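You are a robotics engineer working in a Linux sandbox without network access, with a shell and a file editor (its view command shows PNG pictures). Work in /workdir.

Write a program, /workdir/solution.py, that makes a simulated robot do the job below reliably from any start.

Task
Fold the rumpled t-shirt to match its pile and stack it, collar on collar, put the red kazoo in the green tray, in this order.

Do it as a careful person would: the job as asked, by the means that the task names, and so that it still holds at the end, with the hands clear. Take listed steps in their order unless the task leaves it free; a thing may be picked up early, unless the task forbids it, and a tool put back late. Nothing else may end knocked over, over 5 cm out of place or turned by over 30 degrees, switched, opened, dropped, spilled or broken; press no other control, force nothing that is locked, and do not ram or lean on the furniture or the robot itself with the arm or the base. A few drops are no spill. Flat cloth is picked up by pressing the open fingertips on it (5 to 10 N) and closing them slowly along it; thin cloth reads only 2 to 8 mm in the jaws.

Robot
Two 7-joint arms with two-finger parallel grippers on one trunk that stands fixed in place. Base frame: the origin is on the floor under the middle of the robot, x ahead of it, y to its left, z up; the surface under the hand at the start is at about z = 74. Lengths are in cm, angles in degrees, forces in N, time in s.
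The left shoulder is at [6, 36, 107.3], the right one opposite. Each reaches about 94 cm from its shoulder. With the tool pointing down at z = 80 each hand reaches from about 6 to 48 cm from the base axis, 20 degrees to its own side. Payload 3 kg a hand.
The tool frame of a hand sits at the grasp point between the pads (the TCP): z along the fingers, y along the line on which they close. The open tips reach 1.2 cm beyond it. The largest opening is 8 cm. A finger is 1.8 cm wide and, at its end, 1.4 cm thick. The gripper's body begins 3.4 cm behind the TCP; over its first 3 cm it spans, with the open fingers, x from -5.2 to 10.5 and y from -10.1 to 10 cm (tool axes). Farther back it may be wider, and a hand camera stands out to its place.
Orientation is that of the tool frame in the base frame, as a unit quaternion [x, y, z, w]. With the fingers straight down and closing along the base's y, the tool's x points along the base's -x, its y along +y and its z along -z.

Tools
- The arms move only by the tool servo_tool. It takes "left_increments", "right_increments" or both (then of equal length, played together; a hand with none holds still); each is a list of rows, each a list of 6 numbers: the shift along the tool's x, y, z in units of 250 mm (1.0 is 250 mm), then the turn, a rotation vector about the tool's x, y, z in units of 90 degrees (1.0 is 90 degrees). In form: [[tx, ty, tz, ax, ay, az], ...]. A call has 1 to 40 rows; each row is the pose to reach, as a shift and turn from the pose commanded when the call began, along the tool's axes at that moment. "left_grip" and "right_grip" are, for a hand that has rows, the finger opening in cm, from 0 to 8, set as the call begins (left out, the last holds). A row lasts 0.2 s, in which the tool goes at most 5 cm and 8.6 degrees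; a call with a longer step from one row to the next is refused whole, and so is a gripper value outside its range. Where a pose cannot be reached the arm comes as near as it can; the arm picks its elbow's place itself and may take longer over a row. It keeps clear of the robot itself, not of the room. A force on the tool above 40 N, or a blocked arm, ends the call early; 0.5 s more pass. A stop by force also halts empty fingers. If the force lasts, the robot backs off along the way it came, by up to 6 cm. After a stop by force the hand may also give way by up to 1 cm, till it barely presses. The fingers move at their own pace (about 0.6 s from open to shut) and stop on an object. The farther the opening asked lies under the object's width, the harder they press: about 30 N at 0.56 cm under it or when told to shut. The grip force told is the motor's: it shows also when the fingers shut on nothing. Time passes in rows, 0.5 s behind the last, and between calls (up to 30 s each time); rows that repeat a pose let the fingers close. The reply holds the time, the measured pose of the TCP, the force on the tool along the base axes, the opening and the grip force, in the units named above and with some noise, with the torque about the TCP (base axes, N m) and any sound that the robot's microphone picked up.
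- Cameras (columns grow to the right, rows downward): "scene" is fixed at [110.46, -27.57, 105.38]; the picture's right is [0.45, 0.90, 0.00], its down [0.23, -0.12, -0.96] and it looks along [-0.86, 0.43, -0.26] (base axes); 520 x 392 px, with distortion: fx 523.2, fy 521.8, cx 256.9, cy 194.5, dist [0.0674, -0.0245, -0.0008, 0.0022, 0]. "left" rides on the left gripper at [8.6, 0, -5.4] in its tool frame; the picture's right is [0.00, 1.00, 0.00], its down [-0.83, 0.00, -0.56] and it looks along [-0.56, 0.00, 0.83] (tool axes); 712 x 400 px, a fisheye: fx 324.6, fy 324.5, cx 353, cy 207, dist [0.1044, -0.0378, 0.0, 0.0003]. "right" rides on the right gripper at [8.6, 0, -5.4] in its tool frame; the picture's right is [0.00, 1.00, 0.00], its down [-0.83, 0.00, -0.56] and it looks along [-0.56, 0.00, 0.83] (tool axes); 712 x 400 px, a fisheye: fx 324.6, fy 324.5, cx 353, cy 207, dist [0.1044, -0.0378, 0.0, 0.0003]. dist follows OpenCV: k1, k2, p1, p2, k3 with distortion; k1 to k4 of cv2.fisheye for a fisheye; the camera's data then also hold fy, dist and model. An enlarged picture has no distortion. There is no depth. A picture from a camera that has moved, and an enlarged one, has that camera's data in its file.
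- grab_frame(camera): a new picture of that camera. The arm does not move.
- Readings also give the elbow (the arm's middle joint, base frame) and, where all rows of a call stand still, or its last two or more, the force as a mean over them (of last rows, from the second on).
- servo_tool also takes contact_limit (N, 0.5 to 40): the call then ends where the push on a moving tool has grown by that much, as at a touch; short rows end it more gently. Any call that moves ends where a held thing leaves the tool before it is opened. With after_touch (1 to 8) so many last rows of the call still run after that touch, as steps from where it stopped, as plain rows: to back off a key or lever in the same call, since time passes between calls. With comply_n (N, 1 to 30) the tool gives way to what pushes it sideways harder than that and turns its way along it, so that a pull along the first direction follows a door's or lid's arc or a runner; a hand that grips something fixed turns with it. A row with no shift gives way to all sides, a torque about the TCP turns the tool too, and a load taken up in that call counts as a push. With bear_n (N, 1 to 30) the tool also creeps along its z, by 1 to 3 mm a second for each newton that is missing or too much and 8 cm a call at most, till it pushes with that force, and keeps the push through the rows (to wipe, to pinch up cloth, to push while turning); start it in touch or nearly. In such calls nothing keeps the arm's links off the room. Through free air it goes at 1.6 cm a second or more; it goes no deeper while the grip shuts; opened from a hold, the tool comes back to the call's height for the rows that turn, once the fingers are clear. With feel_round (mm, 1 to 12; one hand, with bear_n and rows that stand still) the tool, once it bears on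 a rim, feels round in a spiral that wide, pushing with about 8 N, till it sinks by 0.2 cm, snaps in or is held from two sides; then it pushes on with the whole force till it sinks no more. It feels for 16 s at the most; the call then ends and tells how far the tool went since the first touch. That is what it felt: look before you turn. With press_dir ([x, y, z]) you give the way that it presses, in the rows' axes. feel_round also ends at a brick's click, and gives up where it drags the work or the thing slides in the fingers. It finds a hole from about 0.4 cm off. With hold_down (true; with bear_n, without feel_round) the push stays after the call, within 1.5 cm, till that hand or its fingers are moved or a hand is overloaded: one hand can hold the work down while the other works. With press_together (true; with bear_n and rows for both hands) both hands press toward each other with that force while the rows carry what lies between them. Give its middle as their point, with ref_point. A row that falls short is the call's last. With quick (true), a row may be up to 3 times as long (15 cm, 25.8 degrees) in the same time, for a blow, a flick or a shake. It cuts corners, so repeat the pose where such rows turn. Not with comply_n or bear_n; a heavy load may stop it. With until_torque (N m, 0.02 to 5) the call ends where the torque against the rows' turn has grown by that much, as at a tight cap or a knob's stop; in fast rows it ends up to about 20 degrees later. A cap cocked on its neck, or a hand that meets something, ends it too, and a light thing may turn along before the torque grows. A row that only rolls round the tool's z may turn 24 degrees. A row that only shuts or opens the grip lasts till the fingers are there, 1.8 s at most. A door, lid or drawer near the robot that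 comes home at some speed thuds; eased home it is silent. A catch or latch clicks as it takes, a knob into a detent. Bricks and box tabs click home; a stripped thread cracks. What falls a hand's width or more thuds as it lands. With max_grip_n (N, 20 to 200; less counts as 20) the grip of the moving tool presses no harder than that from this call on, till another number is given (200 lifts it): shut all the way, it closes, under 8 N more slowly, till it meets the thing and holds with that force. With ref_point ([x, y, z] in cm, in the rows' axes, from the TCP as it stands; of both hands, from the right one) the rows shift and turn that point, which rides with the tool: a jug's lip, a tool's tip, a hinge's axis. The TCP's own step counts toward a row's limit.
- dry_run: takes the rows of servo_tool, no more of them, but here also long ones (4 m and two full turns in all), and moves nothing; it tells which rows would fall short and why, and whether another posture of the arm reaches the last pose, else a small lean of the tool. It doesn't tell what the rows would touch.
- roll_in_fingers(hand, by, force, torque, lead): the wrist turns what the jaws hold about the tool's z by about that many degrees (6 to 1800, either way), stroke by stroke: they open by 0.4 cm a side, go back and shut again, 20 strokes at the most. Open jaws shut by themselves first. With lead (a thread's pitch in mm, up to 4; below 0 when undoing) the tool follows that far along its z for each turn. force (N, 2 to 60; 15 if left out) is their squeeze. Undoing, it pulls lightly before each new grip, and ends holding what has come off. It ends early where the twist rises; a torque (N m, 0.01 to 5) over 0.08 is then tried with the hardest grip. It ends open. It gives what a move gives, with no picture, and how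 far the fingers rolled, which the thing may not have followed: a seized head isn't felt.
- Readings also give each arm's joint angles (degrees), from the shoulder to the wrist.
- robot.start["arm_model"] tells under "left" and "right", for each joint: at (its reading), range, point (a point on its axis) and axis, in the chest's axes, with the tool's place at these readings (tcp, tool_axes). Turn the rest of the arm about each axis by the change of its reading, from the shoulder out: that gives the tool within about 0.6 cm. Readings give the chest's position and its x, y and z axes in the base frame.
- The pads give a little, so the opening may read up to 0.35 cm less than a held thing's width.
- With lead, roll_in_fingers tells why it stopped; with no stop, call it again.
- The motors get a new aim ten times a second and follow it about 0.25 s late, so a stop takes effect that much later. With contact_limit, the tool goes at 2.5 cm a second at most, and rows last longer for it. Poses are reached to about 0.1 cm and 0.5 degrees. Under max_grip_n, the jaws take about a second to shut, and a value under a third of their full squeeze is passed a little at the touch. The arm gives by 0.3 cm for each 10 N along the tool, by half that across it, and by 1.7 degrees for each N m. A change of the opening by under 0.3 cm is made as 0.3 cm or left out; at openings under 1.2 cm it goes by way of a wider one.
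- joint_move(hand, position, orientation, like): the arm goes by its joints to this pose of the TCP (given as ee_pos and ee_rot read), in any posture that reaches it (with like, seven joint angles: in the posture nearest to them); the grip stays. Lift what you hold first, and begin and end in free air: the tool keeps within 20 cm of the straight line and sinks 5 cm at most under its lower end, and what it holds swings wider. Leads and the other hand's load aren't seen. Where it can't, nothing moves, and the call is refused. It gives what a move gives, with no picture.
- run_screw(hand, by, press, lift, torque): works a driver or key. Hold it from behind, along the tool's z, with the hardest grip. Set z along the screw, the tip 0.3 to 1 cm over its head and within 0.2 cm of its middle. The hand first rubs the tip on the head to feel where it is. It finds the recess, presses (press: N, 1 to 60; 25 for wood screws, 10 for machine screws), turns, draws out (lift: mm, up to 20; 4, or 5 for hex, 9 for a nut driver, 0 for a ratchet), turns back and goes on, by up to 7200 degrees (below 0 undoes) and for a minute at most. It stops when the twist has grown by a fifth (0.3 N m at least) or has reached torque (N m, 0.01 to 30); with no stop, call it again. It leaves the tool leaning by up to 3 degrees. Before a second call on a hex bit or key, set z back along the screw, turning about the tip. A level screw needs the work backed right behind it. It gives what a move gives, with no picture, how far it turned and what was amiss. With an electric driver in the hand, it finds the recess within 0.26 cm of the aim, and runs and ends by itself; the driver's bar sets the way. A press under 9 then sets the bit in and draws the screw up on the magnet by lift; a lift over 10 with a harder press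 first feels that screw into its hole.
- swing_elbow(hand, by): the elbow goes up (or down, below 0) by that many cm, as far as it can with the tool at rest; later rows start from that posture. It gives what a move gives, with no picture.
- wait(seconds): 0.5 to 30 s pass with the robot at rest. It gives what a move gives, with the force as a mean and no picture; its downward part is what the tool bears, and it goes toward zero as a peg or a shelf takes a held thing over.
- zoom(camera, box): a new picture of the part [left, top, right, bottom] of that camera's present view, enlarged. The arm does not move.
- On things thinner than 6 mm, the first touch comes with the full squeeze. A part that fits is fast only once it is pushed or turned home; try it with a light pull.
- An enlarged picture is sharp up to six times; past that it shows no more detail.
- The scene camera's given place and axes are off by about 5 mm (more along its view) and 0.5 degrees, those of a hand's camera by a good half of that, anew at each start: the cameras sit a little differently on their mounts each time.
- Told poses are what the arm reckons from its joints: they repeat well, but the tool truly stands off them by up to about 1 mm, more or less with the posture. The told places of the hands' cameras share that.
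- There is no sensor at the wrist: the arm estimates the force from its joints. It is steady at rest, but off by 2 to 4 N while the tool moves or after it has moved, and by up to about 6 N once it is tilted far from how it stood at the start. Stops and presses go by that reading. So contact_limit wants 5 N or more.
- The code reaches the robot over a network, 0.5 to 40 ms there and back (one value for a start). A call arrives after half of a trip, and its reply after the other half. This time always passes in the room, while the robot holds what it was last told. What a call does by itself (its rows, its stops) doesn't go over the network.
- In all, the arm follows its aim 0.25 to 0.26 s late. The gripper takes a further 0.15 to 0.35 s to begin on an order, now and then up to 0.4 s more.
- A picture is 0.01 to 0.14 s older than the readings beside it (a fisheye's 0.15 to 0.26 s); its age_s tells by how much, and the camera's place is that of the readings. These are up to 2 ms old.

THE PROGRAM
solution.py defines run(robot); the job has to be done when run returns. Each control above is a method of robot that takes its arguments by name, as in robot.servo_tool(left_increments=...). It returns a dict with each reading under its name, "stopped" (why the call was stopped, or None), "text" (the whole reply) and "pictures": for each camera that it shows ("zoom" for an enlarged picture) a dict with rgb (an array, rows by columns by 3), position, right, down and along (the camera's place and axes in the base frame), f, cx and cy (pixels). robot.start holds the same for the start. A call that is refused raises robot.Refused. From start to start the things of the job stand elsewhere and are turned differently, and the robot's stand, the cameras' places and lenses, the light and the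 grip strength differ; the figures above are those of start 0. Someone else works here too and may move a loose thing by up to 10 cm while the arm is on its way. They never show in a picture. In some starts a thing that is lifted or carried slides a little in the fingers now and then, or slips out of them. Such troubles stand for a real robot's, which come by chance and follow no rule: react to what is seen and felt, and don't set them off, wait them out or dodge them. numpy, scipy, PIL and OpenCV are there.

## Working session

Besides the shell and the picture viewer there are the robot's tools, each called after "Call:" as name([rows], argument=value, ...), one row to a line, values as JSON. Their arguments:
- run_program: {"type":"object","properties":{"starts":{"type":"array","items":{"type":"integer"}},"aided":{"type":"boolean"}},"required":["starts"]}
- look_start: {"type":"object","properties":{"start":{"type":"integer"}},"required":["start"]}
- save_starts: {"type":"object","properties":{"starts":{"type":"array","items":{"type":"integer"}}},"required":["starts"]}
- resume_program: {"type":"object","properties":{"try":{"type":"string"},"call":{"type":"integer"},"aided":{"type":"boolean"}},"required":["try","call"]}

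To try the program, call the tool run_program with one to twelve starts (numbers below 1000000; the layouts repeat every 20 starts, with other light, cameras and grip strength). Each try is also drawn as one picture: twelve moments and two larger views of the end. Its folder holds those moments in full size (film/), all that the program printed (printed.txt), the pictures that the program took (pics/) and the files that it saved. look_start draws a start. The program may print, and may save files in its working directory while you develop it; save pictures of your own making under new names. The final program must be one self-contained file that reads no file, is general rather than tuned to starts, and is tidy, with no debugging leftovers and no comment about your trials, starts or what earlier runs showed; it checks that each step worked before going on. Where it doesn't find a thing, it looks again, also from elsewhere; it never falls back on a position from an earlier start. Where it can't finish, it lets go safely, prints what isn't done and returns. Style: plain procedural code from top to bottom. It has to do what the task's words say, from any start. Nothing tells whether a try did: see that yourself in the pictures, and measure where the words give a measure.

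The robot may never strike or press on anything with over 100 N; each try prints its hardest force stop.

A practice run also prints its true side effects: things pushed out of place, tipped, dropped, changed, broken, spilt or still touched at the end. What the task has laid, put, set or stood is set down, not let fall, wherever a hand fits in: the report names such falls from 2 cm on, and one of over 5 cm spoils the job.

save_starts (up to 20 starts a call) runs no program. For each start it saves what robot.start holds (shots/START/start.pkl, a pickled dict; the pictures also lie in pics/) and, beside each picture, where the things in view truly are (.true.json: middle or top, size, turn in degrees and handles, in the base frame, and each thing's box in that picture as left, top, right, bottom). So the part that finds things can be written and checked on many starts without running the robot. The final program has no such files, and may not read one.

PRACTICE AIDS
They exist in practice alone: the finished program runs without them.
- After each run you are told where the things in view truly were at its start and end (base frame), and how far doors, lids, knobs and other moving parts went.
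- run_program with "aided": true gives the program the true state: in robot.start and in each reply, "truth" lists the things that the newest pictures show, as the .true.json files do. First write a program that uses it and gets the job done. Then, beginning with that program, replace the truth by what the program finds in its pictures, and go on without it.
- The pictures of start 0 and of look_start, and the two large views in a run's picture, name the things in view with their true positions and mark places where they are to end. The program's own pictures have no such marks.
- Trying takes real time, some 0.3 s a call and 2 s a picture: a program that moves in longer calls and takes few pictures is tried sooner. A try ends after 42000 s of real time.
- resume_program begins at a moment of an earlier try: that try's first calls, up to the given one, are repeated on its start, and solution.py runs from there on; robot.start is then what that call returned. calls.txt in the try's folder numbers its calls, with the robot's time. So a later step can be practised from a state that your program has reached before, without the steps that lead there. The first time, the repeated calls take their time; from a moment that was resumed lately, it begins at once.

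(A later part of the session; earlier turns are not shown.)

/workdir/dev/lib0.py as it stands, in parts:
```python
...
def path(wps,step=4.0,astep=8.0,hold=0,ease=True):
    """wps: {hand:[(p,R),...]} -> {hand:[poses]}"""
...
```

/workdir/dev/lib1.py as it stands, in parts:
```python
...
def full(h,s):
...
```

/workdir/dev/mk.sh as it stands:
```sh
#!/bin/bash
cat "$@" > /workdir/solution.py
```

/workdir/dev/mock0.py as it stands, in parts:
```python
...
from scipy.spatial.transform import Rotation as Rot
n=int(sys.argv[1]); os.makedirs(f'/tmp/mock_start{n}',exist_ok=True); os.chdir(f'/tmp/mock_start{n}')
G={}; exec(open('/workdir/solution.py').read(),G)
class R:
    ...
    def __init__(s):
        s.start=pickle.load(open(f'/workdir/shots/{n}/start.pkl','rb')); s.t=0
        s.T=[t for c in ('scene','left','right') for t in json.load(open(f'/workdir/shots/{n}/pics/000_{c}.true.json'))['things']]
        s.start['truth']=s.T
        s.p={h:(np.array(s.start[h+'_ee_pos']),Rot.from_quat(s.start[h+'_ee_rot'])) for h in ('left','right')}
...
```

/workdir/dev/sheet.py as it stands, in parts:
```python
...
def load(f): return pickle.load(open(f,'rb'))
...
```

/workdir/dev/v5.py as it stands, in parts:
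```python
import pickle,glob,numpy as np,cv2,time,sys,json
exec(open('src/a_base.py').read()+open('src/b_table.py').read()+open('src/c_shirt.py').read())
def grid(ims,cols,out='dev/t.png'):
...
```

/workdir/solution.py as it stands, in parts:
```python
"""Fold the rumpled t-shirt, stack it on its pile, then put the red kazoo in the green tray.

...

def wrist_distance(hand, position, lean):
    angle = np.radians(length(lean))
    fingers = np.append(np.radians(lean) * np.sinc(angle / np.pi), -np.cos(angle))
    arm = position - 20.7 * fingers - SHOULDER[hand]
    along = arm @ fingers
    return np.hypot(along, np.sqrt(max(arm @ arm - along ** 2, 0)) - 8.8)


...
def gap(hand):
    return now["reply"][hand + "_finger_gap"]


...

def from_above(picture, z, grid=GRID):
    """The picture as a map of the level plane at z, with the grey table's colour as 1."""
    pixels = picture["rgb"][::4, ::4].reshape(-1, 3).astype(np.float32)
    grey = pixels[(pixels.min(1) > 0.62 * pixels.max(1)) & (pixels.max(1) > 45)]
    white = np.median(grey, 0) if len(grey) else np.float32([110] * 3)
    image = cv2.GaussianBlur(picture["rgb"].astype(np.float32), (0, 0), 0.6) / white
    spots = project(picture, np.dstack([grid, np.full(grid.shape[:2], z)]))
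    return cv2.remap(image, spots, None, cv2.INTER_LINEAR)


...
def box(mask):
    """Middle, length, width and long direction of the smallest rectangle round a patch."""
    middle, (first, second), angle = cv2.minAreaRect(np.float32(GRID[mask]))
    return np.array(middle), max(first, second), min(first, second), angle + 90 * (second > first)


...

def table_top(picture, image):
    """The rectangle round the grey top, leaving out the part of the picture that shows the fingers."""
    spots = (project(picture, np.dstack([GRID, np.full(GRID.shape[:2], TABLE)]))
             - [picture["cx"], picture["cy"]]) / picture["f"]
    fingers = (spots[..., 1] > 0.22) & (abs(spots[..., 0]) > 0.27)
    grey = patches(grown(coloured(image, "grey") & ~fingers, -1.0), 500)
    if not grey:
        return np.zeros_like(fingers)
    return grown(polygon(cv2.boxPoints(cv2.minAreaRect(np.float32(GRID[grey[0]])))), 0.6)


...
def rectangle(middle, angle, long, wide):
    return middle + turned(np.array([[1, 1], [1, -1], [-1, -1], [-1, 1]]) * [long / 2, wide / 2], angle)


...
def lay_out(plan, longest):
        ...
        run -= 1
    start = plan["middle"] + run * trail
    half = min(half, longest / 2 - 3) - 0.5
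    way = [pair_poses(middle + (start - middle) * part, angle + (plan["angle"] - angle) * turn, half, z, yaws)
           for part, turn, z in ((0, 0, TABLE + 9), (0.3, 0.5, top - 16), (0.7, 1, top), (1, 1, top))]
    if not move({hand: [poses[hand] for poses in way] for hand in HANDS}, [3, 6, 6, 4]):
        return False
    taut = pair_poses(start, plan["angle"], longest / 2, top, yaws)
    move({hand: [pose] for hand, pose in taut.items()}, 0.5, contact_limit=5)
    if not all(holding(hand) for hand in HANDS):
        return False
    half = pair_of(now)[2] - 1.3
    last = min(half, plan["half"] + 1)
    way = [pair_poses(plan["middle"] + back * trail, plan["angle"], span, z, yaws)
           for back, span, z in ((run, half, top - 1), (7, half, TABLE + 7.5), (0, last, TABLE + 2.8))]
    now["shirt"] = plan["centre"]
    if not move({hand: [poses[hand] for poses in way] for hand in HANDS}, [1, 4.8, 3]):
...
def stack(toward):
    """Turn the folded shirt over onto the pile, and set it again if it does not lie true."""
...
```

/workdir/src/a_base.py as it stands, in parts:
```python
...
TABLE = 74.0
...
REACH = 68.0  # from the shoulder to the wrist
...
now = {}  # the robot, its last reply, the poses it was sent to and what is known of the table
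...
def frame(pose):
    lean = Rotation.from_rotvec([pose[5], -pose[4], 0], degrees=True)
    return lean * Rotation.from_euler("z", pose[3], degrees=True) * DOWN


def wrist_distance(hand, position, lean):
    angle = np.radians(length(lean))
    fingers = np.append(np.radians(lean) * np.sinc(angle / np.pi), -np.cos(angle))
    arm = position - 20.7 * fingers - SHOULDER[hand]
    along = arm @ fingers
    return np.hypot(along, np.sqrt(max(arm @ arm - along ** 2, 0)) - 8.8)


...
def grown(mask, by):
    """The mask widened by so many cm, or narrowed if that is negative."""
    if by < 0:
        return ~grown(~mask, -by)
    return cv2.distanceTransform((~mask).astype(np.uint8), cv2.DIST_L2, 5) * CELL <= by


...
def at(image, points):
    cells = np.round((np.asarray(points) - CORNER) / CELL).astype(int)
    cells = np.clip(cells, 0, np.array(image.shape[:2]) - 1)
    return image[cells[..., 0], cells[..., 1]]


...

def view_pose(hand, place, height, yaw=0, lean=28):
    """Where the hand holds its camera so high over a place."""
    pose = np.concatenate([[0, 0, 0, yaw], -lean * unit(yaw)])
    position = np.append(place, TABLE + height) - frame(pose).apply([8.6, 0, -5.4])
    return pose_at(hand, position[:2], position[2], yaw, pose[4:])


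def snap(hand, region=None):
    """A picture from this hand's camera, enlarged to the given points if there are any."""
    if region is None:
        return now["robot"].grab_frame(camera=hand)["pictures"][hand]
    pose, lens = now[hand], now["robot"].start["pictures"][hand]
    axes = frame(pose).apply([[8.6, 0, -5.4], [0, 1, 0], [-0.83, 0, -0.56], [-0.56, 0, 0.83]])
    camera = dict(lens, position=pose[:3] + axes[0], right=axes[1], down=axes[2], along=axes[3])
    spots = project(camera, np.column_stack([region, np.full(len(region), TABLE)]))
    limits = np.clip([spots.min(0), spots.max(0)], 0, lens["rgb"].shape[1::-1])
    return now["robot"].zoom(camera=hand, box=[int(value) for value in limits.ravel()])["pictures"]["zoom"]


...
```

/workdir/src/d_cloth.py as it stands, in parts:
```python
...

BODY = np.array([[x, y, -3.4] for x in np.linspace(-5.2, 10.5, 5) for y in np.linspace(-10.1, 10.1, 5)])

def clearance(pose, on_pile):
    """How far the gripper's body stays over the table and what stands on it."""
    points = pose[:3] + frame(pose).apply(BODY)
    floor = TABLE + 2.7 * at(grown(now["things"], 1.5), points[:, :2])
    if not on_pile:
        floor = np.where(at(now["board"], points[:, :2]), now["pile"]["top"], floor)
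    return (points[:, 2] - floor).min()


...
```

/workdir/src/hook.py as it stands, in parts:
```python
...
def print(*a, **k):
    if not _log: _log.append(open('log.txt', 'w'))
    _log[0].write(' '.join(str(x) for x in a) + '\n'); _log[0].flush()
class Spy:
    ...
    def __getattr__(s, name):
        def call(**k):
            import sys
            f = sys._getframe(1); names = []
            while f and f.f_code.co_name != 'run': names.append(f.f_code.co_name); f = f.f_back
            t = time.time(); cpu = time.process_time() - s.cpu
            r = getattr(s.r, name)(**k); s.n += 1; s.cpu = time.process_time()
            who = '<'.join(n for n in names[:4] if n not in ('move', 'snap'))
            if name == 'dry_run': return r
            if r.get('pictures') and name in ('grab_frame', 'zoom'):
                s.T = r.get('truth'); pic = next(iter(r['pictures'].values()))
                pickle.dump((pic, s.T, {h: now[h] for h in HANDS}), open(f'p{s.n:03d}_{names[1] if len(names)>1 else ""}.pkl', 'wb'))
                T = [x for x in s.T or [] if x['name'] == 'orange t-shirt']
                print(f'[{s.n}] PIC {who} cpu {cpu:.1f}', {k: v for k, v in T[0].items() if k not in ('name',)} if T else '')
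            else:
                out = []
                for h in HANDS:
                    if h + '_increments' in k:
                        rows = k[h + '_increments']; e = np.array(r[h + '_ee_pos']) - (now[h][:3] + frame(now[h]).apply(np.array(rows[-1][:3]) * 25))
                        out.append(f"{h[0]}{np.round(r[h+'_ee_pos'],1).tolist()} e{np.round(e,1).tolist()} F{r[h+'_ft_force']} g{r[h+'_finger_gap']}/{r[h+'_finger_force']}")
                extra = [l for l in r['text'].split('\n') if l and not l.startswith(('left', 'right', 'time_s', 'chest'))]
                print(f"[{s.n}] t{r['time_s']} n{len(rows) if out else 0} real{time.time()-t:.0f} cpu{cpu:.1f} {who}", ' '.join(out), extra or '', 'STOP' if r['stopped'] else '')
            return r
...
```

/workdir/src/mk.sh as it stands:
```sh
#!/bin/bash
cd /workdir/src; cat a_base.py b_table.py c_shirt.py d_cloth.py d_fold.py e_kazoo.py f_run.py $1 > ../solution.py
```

```bash
cd /workdir; cat > dev/mock.py <<'EOF'
"""Origami mock: checks row limits, reach and geometry; renders pictures from a table map."""
import glob,sys,os,pickle,json,numpy as np,cv2
from scipy.spatial.transform import Rotation as Rot
n=int(sys.argv[1]); seed=int(sys.argv[2]) if len(sys.argv)>2 else n
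PSLIP=float(sys.argv[3]) if len(sys.argv)>3 else 0
d=f'/tmp/mock_start{n}'; os.system(f'rm -rf {d}'); os.makedirs(d); os.chdir(d)
G={}; exec(open('/workdir/solution.py').read(),G)
turned,unit,across,heading,length=[G[k] for k in 'turned unit across heading length'.split()]
rng=np.random.default_rng(seed)
K=10; X0=np.array([0.,-120.]); SH=(1200,2000)
def cells(p): return np.round((np.asarray(p)-X0)[...,::-1]*K).astype(np.int32)
# material
uv=np.stack(np.meshgrid(np.arange(-25,25,0.07),np.arange(0,42,0.07),indexing='ij'),-1).reshape(-1,2)
def tex(front):
    im=np.zeros((440,520,3),np.uint8); c=lambda p:np.round((np.asarray(p,float)+[26,1])*10).astype(np.int32)
    cv2.fillPoly(im,[c(G['OUTLINE'])],(165,80,22))
    for l in G['SEAMS']:
        for k in (1,-1): cv2.polylines(im,[c(np.array(l)*[k,1])],False,(130,60,16),2)
    if front:
        cv2.circle(im,tuple(c(G['PRINT']).tolist()),36,(45,22,12),-1); cv2.circle(im,tuple(c(G['PRINT']).tolist()),11,(200,190,180),-1)
        cv2.rectangle(im,tuple(c([-4.7,22.8]).tolist()),tuple(c([4.7,25.2]).tolist()),(80,38,14),-1)
    return im
TF,TB=tex(1),tex(0); ij=np.round((uv+[26,1])*10).astype(int); keep=TF[ij[:,1],ij[:,0],0]>0; uv,ij=uv[keep],ij[keep]
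CF,CB=TF[ij[:,1],ij[:,0]],TB[ij[:,1],ij[:,0]]
def rect(c,a,l,w): return c+turned(np.array([[1,1],[1,-1],[-1,-1],[-1,1]])*[l/2,w/2],a)
class R:
    class Refused(Exception): pass
    def __init__(s):
        s.start=pickle.load(open(f'/workdir/shots/{n}/start.pkl','rb')); s.t=0; s.npic=0
        T={t['name']:t for t in sorted(pickle.load(open(glob.glob(f'/workdir/runs/007_start{n}/p002*')[0],'rb'))[1],key=lambda t:t['centre'][2])}
        s.T=T; s.p={h:(np.array(s.start[h+'_ee_pos']),Rot.from_quat(s.start[h+'_ee_rot'])) for h in ('left','right')}
        s.gap={h:8 for h in s.p}; s.held={}; s.track={h:[] for h in s.p}
        p0=pickle.load(open(glob.glob(f'/workdir/runs/007_start{n}/p002*')[0],'rb'))[0]
        s.table=cv2.boxPoints(cv2.minAreaRect(np.float32(G['GRID'][G['table_top'](p0,G['from_above'](p0,74))])))
        s.front=np.full(len(uv),rng.random()<.5); s.xy=turned((uv-[0,21])*[-1 if s.front[0] else 1,1]*[-1,1],rng.uniform(0,360)); s.layer=np.zeros(len(uv))
        for k in range(2): s.fold(s.xy.mean(0),unit(rng.uniform(0,360)))
        s.xy+=np.array(T['orange t-shirt']['centre'][:2])-s.xy.mean(0); s.onpile=False
    def fold(s,o,nrm):
        m=(s.xy-o)@nrm<0; s.xy[m]-=2*np.outer((s.xy[m]-o)@nrm,nrm); s.front[m]^=True; s.layer[m]=2*s.layer.max()+1-s.layer[m]
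    def rep(s):
        r=dict(stopped=s.stop,text='',time_s=round(s.t,1),pictures={})
        for h,(p,Q) in s.p.items(): r.update({h+'_ee_pos':p.tolist(),h+'_ee_rot':Q.as_quat().tolist(),h+'_ft_force':[0,0,8],h+'_finger_gap':s.gap[h],h+'_finger_force':1})
        return r
    stop=None
    def poses(s,h,rows):
        p0,Q0=s.p[h]; return [(p0+Q0.apply(np.array(r[:3])*25),Q0*Rot.from_rotvec(np.array(r[3:])*90,degrees=True)) for r in rows]
    def far(s,h,b):
        f=b[1].apply([0,0,1]); return G['wrist_distance'](h,b[0],unit(heading(f))*np.degrees(np.arccos(np.clip(-f[2],-1,1))))
    def dry_run(s,**k):
        assert len({len(v) for v in k.values()})==1
        ok=all(s.far(h,b)<71 for h in s.p if h+'_increments' in k for b in s.poses(h,k[h+'_increments']))
        return {'text':'every row is in reach' if ok else 'would fall short'}
    def servo_tool(s,**k):
        s.stop=None; hs=[h for h in s.p if h+'_increments' in k]; P={h:s.poses(h,k[h+'_increments']) for h in hs}
        assert len({len(v) for v in P.values()})==1 and len(P[hs[0]])<=40
        rel={}
        for h in hs:
            g=k.get(h+'_grip')
            if g is None: continue
            assert 0<=g<=8
            p=s.p[h][0]
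            if g>0:
                if h in s.held: rel[h]=s.held.pop(h)
                s.gap[h]=g
            elif s.gap[h]>1:
                dd=length(s.xy-p[:2]); kz=s.T['red kazoo']
                if length(np.array(kz['centre'][:2])-p[:2])<2: s.held[h]='kazoo'; s.gap[h]=2.2; s.kyaw=kz['yaw']-heading(s.p[h][1].apply([1,0,0]))
                elif dd.min()<0.5 and p[2]<82: c=np.flatnonzero(dd<0.5); s.held[h]=c[s.layer[c].argmin()]; s.gap[h]=0.3; s.track[h]=[p]
                else: s.gap[h]=0; print('MISS',h,p)
        if rel: s.release(rel)
        for i in range(len(P[hs[0]])):
            for h in hs:
                a,b=s.p[h],P[h][i]; m=3 if k.get('quick') else 1
                assert np.linalg.norm(b[0]-a[0])<=5*m and np.degrees((a[1].inv()*b[1]).magnitude())<=8.6*m,(a,b)
                if s.far(h,b)>70.5: print('   FAR',h,b[0].round(),round(s.far(h,b)))
                s.p[h]=b; s.track[h].append(b[0])
                if h in s.held and rng.random()<PSLIP: print('SLIP'); s.release({h:s.held.pop(h)}); s.gap[h]=0; s.stop='slip'
            s.t+=0.2
            D=length(s.p['left'][0]-s.p['right'][0])
            if D<16: print('   CLOSE',round(D))
            if len(s.held)==2 and 'contact_limit' in k and D>length(uv[s.held['left']]-uv[s.held['right']])+1: s.stop='touch'
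            if s.stop: break
        s.t+=0.5
        return s.rep()
    def release(s,rel):
        h=next(iter(rel))
        if isinstance(rel[h],str):
            s.T['red kazoo']['centre'][:2]=s.p[h][0][:2]; s.T['red kazoo']['yaw']=s.kyaw+heading(s.p[h][1].apply([1,0,0])); print('kazoo at',s.p[h][0].round(1),round(s.T['red kazoo']['yaw']%180),'tray',s.T['green tray']); return
        tr={h:np.array(s.track[h]) for h in rel}; top=tr[h][:,2].max(); a=np.mean([t[0,:2] for t in tr.values()],0); b=np.mean([t[-1,:2] for t in tr.values()],0)
        if top<74+24: 
            if length(b-a)>3: s.fold((a+b)/2+0.75*unit(heading(b-a)),unit(heading(b-a)))
            print('FOLD',a.round(1),b.round(1)); return
        trail=unit(heading(np.mean([t[np.flatnonzero(t[:,2]>top-1)[-1],:2] for t in tr.values()],0)-b))
        if len(rel)==2:
            m=(uv[rel['left']]+uv[rel['right']])/2; e=unit(heading(uv[rel['left']]-uv[rel['right']])); f=across(e)*np.sign((uv.mean(0)-m)@across(e))
            E=unit(heading(tr['left'][-1]-tr['right'][-1])); F=across(E)*np.sign(trail@across(E))
            s.xy=b+np.outer((uv-m)@e,E)+np.outer((uv-m)@f,F); s.layer[:]=0
            # back up when the map keeps handedness (as the template's own axes)
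            s.front[:]=(np.cross(e,f)*np.cross(E,F)<0); print('LAID',uv[rel['left']].round(),uv[rel['right']].round(),'front',s.front[0],s.xy.mean(0).round())
            if length(uv[rel['left']]-uv[rel['right']])>40 or rng.random()<0.0: s.fold(b+3*F,F)
        else:
            e=unit(heading(s.xy.mean(0)-s.xy[rel[h]])); loc=turned(s.xy-s.xy[rel[h]],-heading(e))
            turn=abs(G['wrap'](s.yaws(h)[0])) if 0 else 0
            if not s.onpile: loc[:,1]*=-1; s.front^=True; s.layer=s.layer.max()-s.layer
            s.xy=b+turned(loc,heading(trail)); s.onpile=tr[h][-1,2]>80 and length(s.xy.mean(0)-s.T['folded orange t-shirt']['centre'][:2])<12
            print('SET',s.onpile,(s.xy.min(0)+s.xy.max(0))/2,s.T['folded orange t-shirt']['centre'])
    def drawn(s):
        xy=s.xy; h=[h for h in s.held if not isinstance(s.held[h],str)]
        if len(h)==1 and s.p[h[0]][0][2]<90 and max(p[2] for p in s.track[h[0]])>110:
            t=np.array(s.track[h[0]]); e=unit(heading(t[t[:,2].argmax(),:2]-t[-1,:2])); m=uv[s.held[h[0]]]
            f=unit(heading(uv.mean(0)-m)); s.xy=xy=t[-1,:2]+np.outer(length(uv-m)*0.88,e)+np.outer((uv-m)@across(f)*0.3,across(e))
        return xy
    def render(s,pic):
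        H,W=pic['rgb'].shape[:2]; u,v=np.meshgrid((np.arange(W)-pic['cx'])/pic['f'],(np.arange(H)-pic['cy'])/pic['f'])
        if pic.get('model')=='fisheye':
            r=np.hypot(u,v)+1e-9; th=np.linspace(0,1.3,500); a=np.interp(r,th*np.polyval([*pic['dist'][::-1],1],th**2),th); u,v=u*np.tan(a)/r,v*np.tan(a)/r
        ray=u[...,None]*pic['right']+v[...,None]*pic['down']+np.array(pic['along'])
        out=np.zeros((H,W,3),np.uint8)+np.uint8([120,80,50])
        def plane(z,im):
            t=(z-pic['position'][2])/np.minimum(ray[...,2],-1e-3); m=((pic['position'][:2]+ray[...,:2]*t[...,None]-X0)[...,::-1]*K).astype(np.float32)
            w=cv2.remap(im,m,None,cv2.INTER_NEAREST); out[w.any(-1)]=w[w.any(-1)]
        def new(): return np.zeros(SH+(3,),np.uint8)
        im=new(); cv2.fillPoly(im,[cells(s.table)],(125,125,125)); P=s.T['folded orange t-shirt']; pc=np.array(P['centre'][:2]); pa=P['yaw']+90
        cv2.fillPoly(im,[cells(rect(pc,pa,24,21))],(150,120,75)); plane(74,im)
        def shirt(z):
            im=new(); xy=s.drawn(); o=np.argsort(s.layer,kind='stable'); c=np.clip(cells(xy[o]),0,[1999,1199]); im[c[:,1],c[:,0]]=np.where(s.front[o,None],CF[o],CB[o])
            e=~im.any(-1); im[e]=cv2.morphologyEx(im,cv2.MORPH_CLOSE,np.ones((3,3),np.uint8))[e]; plane(z,im)
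        if not s.onpile: shirt(74.4)
        im=new()
        for name,col in (('green tray',(40,130,60)),('blue kazoo',(30,60,170)),('red kazoo',(170,30,30))):
            t=s.T[name]
            if 'kazoo' in s.held.values() and name=='red kazoo': continue
            cv2.fillPoly(im,[cells(rect(np.array(t['centre'][:2]),t['yaw'],*t['size'][:2]))],col)
        plane(75.2,im)
        im=new(); m=(abs(uv[:,0])<9.4)&(uv[:,1]>19); c=cells(pc+turned((uv[m]-[0,30.2])[:,::-1],pa)); im[c[:,1],c[:,0]]=CF[m]; plane(78.9,cv2.morphologyEx(im,cv2.MORPH_CLOSE,np.ones((3,3),np.uint8)))
        if s.onpile: shirt(80.7)
        s.npic+=1; cv2.imwrite(f'm{s.npic:02d}.png',out[...,::-1])
        return np.clip(cv2.GaussianBlur(out,(0,0),0.6)+rng.normal(0,1.5,out.shape),0,255).astype(np.uint8)
    def cam(s,camera):
        pic=dict(s.start['pictures'][camera]); p,Q=s.p[camera]
        pic.update(position=p+Q.apply([8.6,0,-5.4]),right=Q.apply([0,1,0]),down=Q.apply([-.829,0,-.559]),along=Q.apply([-.559,0,.829])); return pic
    def grab_frame(s,camera):
        pic=s.cam(camera); pic['rgb']=s.render(pic); r=s.rep(); r['pictures']={camera:pic}; return r
    def zoom(s,camera,box):
        assert box[2]>box[0]+5 and box[3]>box[1]+5,box
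        pic=s.cam(camera); b=np.array(box,float); c=((b[:2]+b[2:])/2-[pic['cx'],pic['cy']])/pic['f']; half=(b[2:]-b[:2])/2/pic['f']
        a=np.linalg.norm(c)+1e-9; al=np.sin(a)*(c[0]*pic['right']+c[1]*pic['down'])/a+np.cos(a)*pic['along']; dn=np.cross(al,pic['right']); dn/=np.linalg.norm(dn)
        f=min(356/np.tan(half[0]),300/np.tan(half[1])); W,H=(2*f*np.tan(half)).astype(int)
        pic=dict(position=pic['position'],along=al,down=dn,right=np.cross(dn,al),f=f,cx=W/2,cy=H/2,rgb=np.zeros((H,W,3)))
        pic['rgb']=s.render(pic); r=s.rep(); r['pictures']={'zoom':pic}; return r
    def wait(s,seconds): s.t+=seconds; return s.rep()
r=R(); G['run'](r); print('T',round(r.t,1),'pics',r.npic)
if os.path.exists('log.txt'): os.system("grep -v '^\\[' log.txt | cut -c1-250")
EOF
python3 - <<'EOF'
import pickle,glob
for t in pickle.load(open(glob.glob(f'/workdir/runs/007_start0/p002*')[0],'rb'))[1]: print({k:v for k,v in t.items() if k not in('corners','own_corners')})
EOF
src/mk.sh hook.py; time python3 dev/mock.py 0
```

```text
{'name': 'orange t-shirt', 'centre': [54.5, -11.5, 76.8], 'top_z': 81.3, 'lies_open': 0.2, 'neck': [51.8, -21.4, 74.2]}
{'name': 'red kazoo', 'centre': [51.7, 24.0, 75.3], 'size': [11.2, 2.3, 2.7], 'yaw': 79.0, 'tilt': 0, 'foot_top_z': [74.0, 76.7]}
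{'name': 'green tray', 'top': [36.9, 21.5, 74.5], 'size': [15.0, 10.0], 'yaw': -88.0}
{'name': 'green tray', 'centre': [36.9, 21.5, 75.2], 'size': [16.0, 11.0, 2.5], 'yaw': -88.0, 'tilt': 0, 'foot_top_z': [74.0, 76.5]}
{'name': 'blue kazoo', 'centre': [57.5, 24.2, 75.3], 'size': [11.2, 2.3, 2.7], 'yaw': -96.0, 'tilt': 0, 'foot_top_z': [74.0, 76.7]}Traceback (most recent call last):
  File "/workdir/dev/mock.py", line 152, in <module>
    r=R(); G['run'](r); print('T',round(r.t,1),'pics',r.npic)
  File "/workdir/dev/mock.py", line 30, in __init__
    T={t['name']:t for t in sorted(pickle.load(open(glob.glob(f'/workdir/runs/007_start{n}/p002*')[0],'rb'))[1],key=lambda t:t['centre'][2])}
                            ~~~~~~^^^^^^^^^^^^^^^^^^^^^^^^^^^^^^^^^^^^^^^^^^^^^^^^^^^^^^^^^^^^^^^^^^^^^^^^^^^^^^^^^^^^^^^^^^^^^^^^^^^^^^^^^^
  File "/workdir/dev/mock.py", line 30, in <lambda>
    T={t['name']:t for t in sorted(pickle.load(open(glob.glob(f'/workdir/runs/007_start{n}/p002*')[0],'rb'))[1],key=lambda t:t['centre'][2])}
                                                                                                                             ~^^^^^^^^^^
KeyError: 'centre'

real	0m1.298s
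user	0m1.353s
sys	0m0.148s
```

```bash
cd /workdir; sed -i "s/key=lambda t:t\['centre'\]\[2\])}/key=lambda t:t.get('centre',[0,0,0])[2])}/" dev/mock.py; time python3 dev/mock.py 0
```

```text
Traceback (most recent call last):
  File "<string>", line 1204, in run
  File "<string>", line 1149, in run
  File "<string>", line 303, in survey
  File "<string>", line 236, in snap
  File "<string>", line 1183, in call
  File "/workdir/dev/mock.py", line 143, in grab_frame
    pic=s.cam(camera); pic['rgb']=s.render(pic); r=s.rep(); r['pictures']={camera:pic}; return r
                                  ~~~~~~~~^^^^^
  File "/workdir/dev/mock.py", line 123, in render
    im=new(); cv2.fillPoly(im,[cells(s.table)],(125,125,125)); P=s.T['folded orange t-shirt']; pc=np.array(P['centre'][:2]); pa=P['yaw']+90
                                                                 ~~~^^^^^^^^^^^^^^^^^^^^^^^^^
KeyError: 'folded orange t-shirt'

T 1.5 pics 0
real	0m1.530s
user	0m1.699s
sys	0m0.212s
```

```bash
cd /workdir; python3 - <<'EOF'
s=open('dev/mock.py').read()
s=s.replace("sorted(pickle.load(open(glob.glob(f'/workdir/runs/007_start{n}/p002*')[0],'rb'))[1],key","sorted(sum([pickle.load(open(f,'rb'))[1] for f in glob.glob(f'/workdir/runs/007_start{n}/p00*')],[]),key")
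open('dev/mock.py','w').write(s)
EOF
time python3 dev/mock.py 0
```

```text
{'middle': array([ 51.59427261, -49.13660431]), 'angle': np.float64(-8.880653381347656), 'long': 23.175058364868164, 'wide': 19.4761905670166, 'top': np.float64(78.91401827982062), 'label': array([ 51.06736842, -49.12842105])}
  flat? [99.  99.   1.2 10.6] overlap 0.33 front False score 36 missing 517 out 0
  flat? [99.   0.4 99.   0.3] overlap 0.40 front True score 86 missing 461 out 196
  flat? [ 1.5  6.5 99.   2.9] overlap 0.60 front False score 69 missing 207 out 0
  flat? [99.  99.   0.2  0.2] overlap 0.73 front False score 112 missing 117 out 0
  flat? [99.  99.   0.3  0.3] overlap 0.74 front False score 112 missing 90 out 0
FAILED the shirt could not be spread flat
end
LAID [-22.  28.] [20. 27.] front False [65. -6.]
LAID [12.  1.] [-23.  30.] front False [63. -5.]
LAID [12.  1.] [17. 25.] front False [ 50. -16.]
LAID [-13.   1.] [-23.  30.] front False [54. -9.]
   FAR right [ 62.  -8. 136.] 73
kazoo at [37.  21.5 75.7] 92 tray {'name': 'green tray', 'centre': [36.9, 21.5, 75.2], 'size': [16.0, 11.0, 2.5], 'yaw': -88.0, 'tilt': 0, 'foot_top_z': [74.0, 76.5]}
T 122.2 pics 16/workdir/dev/mock.py:99: DeprecationWarning: Arrays of 2-dimensional vectors are deprecated. Use arrays of 3-dimensional vectors instead. (deprecated in NumPy 2.0)
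  s.front[:]=(np.cross(e,f)*np.cross(E,F)<0); print('LAID',uv[rel['left']].round(),uv[rel['right']].round(),'front',s.front[0],s.xy.mean(0).round())

real	0m21.071s
user	0m20.551s
sys	0m1.218s
```

```bash
cd /workdir; cat > dev/mg.py <<'EOF'
import sys,cv2,numpy as np
fs=sys.argv[2:]; cols=int(sys.argv[1]); W=1400//cols
ims=[]
for f in fs:
    i=cv2.imread(f); k=min(W/i.shape[1],W*0.75/i.shape[0]); i=cv2.resize(i,None,fx=k,fy=k,interpolation=cv2.INTER_AREA)
    i=np.pad(i,((0,int(W*0.75)+1-i.shape[0]),(0,W+1-i.shape[1]),(0,0))); cv2.putText(i,'/'.join(f.split('/')[-3:])[-34:],(3,14),0,0.42,(0,255,255),1); ims.append(i)
while len(ims)%cols: ims.append(ims[0]*0)
cv2.imwrite('/workdir/dev/t.png',np.vstack([np.hstack(ims[k:k+cols]) for k in range(0,len(ims),cols)]))
EOF
python3 dev/mg.py 4 /tmp/mock_start0/m*.png
```

```text
(no output)
```

View /workdir/dev/t.png

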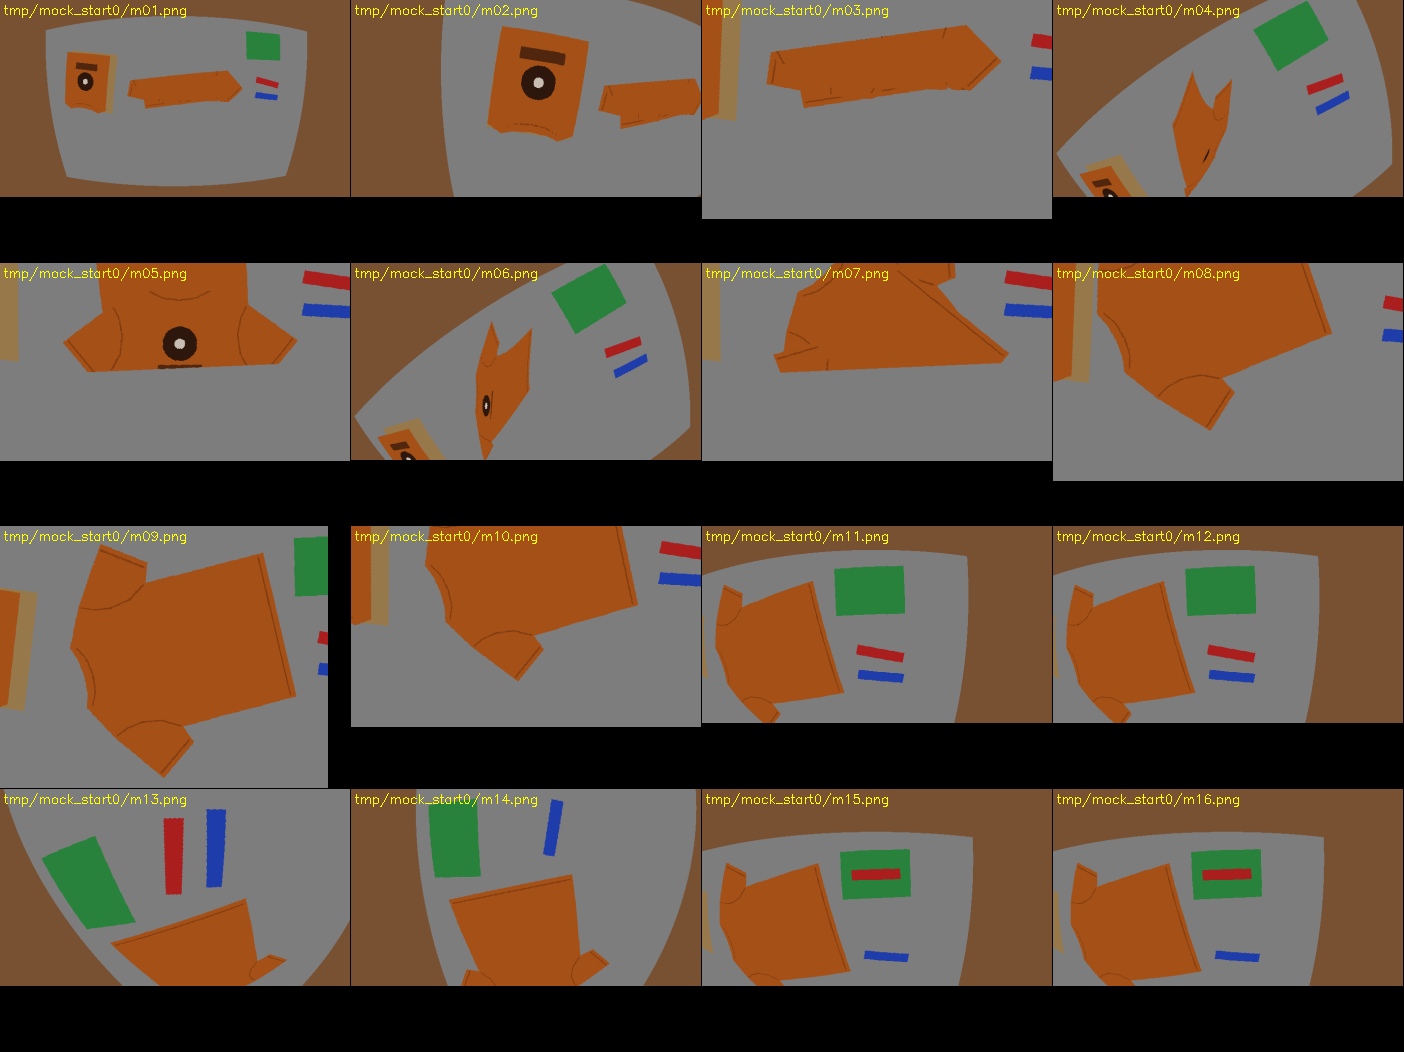

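```bash
cd /workdir; python3 - <<'EOF'
s=open('src/a_base.py').read()
a=s.index('def view_pose'); b=s.index('def snap')
s=s[:a]+'''def view_pose(hand, place, height, yaw=0, lean=28):
    """Where the hand holds its camera so high over a place, or as little aslant as its reach allows."""
    for slant in range(0, 41, 2):
        pose = np.concatenate([[0, 0, 0, yaw], (slant - lean) * unit(yaw)])
        up, back = height * unit(slant)
        pose[:3] = np.append(place - back * unit(yaw), TABLE + up) - frame(pose).apply([8.6, 0, -5.4])
        if wrist_distance(hand, pose[:3], pose[4:]) < REACH:
            break
    return pose


'''+s[b:]
open('src/a_base.py','w').write(s)
s=open('src/d_cloth.py').read()
s=s.replace('''at(grown(now["things"], 1.5), points[:, :2])''','''at(now["things"], points[:, :2])''').replace("BODY = np.array([[x, y, -3.4] for x in np.linspace(-5.2, 10.5, 5) for y in np.linspace(-10.1, 10.1, 5)])","BODY = np.array([[x, y, -3.4] for x in np.linspace(-5.7, 11, 9) for y in np.linspace(-10.6, 10.6, 11)])")
open('src/d_cloth.py','w').write(s)
s=open('dev/mock.py').read()
s=s.replace("(np.cross(e,f)*np.cross(E,F)<0)","((across(e)@f)*(across(E)@F)<0)")
open('dev/mock.py','w').write(s)
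EOF
src/mk.sh hook.py; for s in 0 2; do python3 dev/mock.py $s; done;  python3 dev/mg.py 5 /tmp/mock_start0/m*.png
```

```text
{'middle': array([ 51.59427261, -49.13660431]), 'angle': np.float64(-8.880653381347656), 'long': 23.175058364868164, 'wide': 19.4761905670166, 'top': np.float64(78.91401827982062), 'label': array([ 51.06736842, -49.12842105])}
  flat? [99.   0.6 99.   0.2] overlap 0.36 front False score 38 missing 492 out 0
  flat? [ 4.   1.2 99.   2.8] overlap 0.68 front False score 80 missing 178 out 0
  flat? [0.2 0.2 0.3 0.2] overlap 0.99 front True score 194 missing 0 out 0
  flat? [0.1 0.1 0.2 0.1] overlap 0.99 front False score 174 missing 0 out 0
  side 1 places {'left': array([35.67969482,  6.15547754]), 'right': array([ 34.30680902, -23.3201822 ])} goals {'left': array([43.05558389,  7.82412152]), 'right': array([ 56.981985 , -18.1903876])} crease [[39.7, 8.8], [48.5, -30.2]]
  first crease [8.8 9.9] wanted [ 8.9 10. ] moved [-0. -0.]
  side -1 places {'left': array([61.90473488, 12.79745947]), 'right': array([ 77.1096381, -12.4009655])} goals {'left': array([54.5583479 , 10.70023111]), 'right': array([ 54.94801601, -18.7276105 ])} crease [[57.0, 13.2], [68.0, -25.2]]
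  strip [48.4 10.9] -75.7 40.8 [[-9.0, -9.1, -9.2, -9.3, -9.3, -9.4, -9.5, -9.6, -9.7, -9.8, -9.9, -10.0], [9.1, 9.1, 9.2, 9.3, 9.3, 9.5, 9.6, 9.6, 9.7, 9.8, 9.9, 9.9]]
  half variant 0 {'right': array([ 56.06269875, -19.07725431])}
  packet [ 55.6 -17.1] 23.5 19.3 -76.0 fill 0.99
  carry [[54.4, -12.3, 90.0, 14.0, 0.0, 0.0], [55.1, -15.2, 105.0, 14.0, 0.0, 0.0], [64.6, -51.3, 105.0, -99.0, 0.0, 0.0], [64.6, -51.3, 101.5, -99.0, 0.0, 0.0], [55.7, -49.8, 94.0, -99.0, 13.8, -2.2], [44.7, -48.1, 83.9, -99.0, 25.7, -4.1], [41.7, -
  on pile (array([ 52.31458333, -49.41458333]), np.int64(-13)) pile {'middle': array([ 51.58965302, -49.19518661]), 'angle': np.float64(-9.019317626953125), 'long': 23.135753631591797, 'wide': 19.47052764892578, 'top': np.float64(78.91401827982062), 
  error [ 0.8 -0.1] -3.980682373046875
end
LAID [-14.   3.] [22. 30.] front True [65. -5.]
LAID [-13.   2.] [-23.  30.] front True [ 52. -11.]
LAID [-13.   1.] [-22.  30.] front False [54. -9.]
FOLD [35.  -8.6] [50.  -5.2]
FOLD [69.5  0.2] [54.8 -4. ]
FOLD [48.8  9.5] [ 56.1 -19.1]
SET True [ 51.60143206 -49.44754502] [51.6, -49.2, 77.9]
kazoo at [37.  21.5 75.7] 92 tray {'name': 'green tray', 'centre': [36.9, 21.5, 75.2], 'size': [16.0, 11.0, 2.5], 'yaw': -88.0, 'tilt': 0, 'foot_top_z': [74.0, 76.5]}
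T 148.3 pics 19
Traceback (most recent call last):
  File "<string>", line 1208, in run
  File "<string>", line 1153, in run
  File "<string>", line 307, in survey
  File "<string>", line 240, in snap
  File "<string>", line 1187, in call
  File "/workdir/dev/mock.py", line 143, in grab_frame
    pic=s.cam(camera); pic['rgb']=s.render(pic); r=s.rep(); r['pictures']={camera:pic}; return r
                                  ~~~~~~~~^^^^^
  File "/workdir/dev/mock.py", line 133, in render
    cv2.fillPoly(im,[cells(rect(np.array(t['centre'][:2]),t['yaw'],*t['size'][:2]))],col)
                                         ~^^^^^^^^^^
KeyError: 'centre'

T 1.9 pics 0
```

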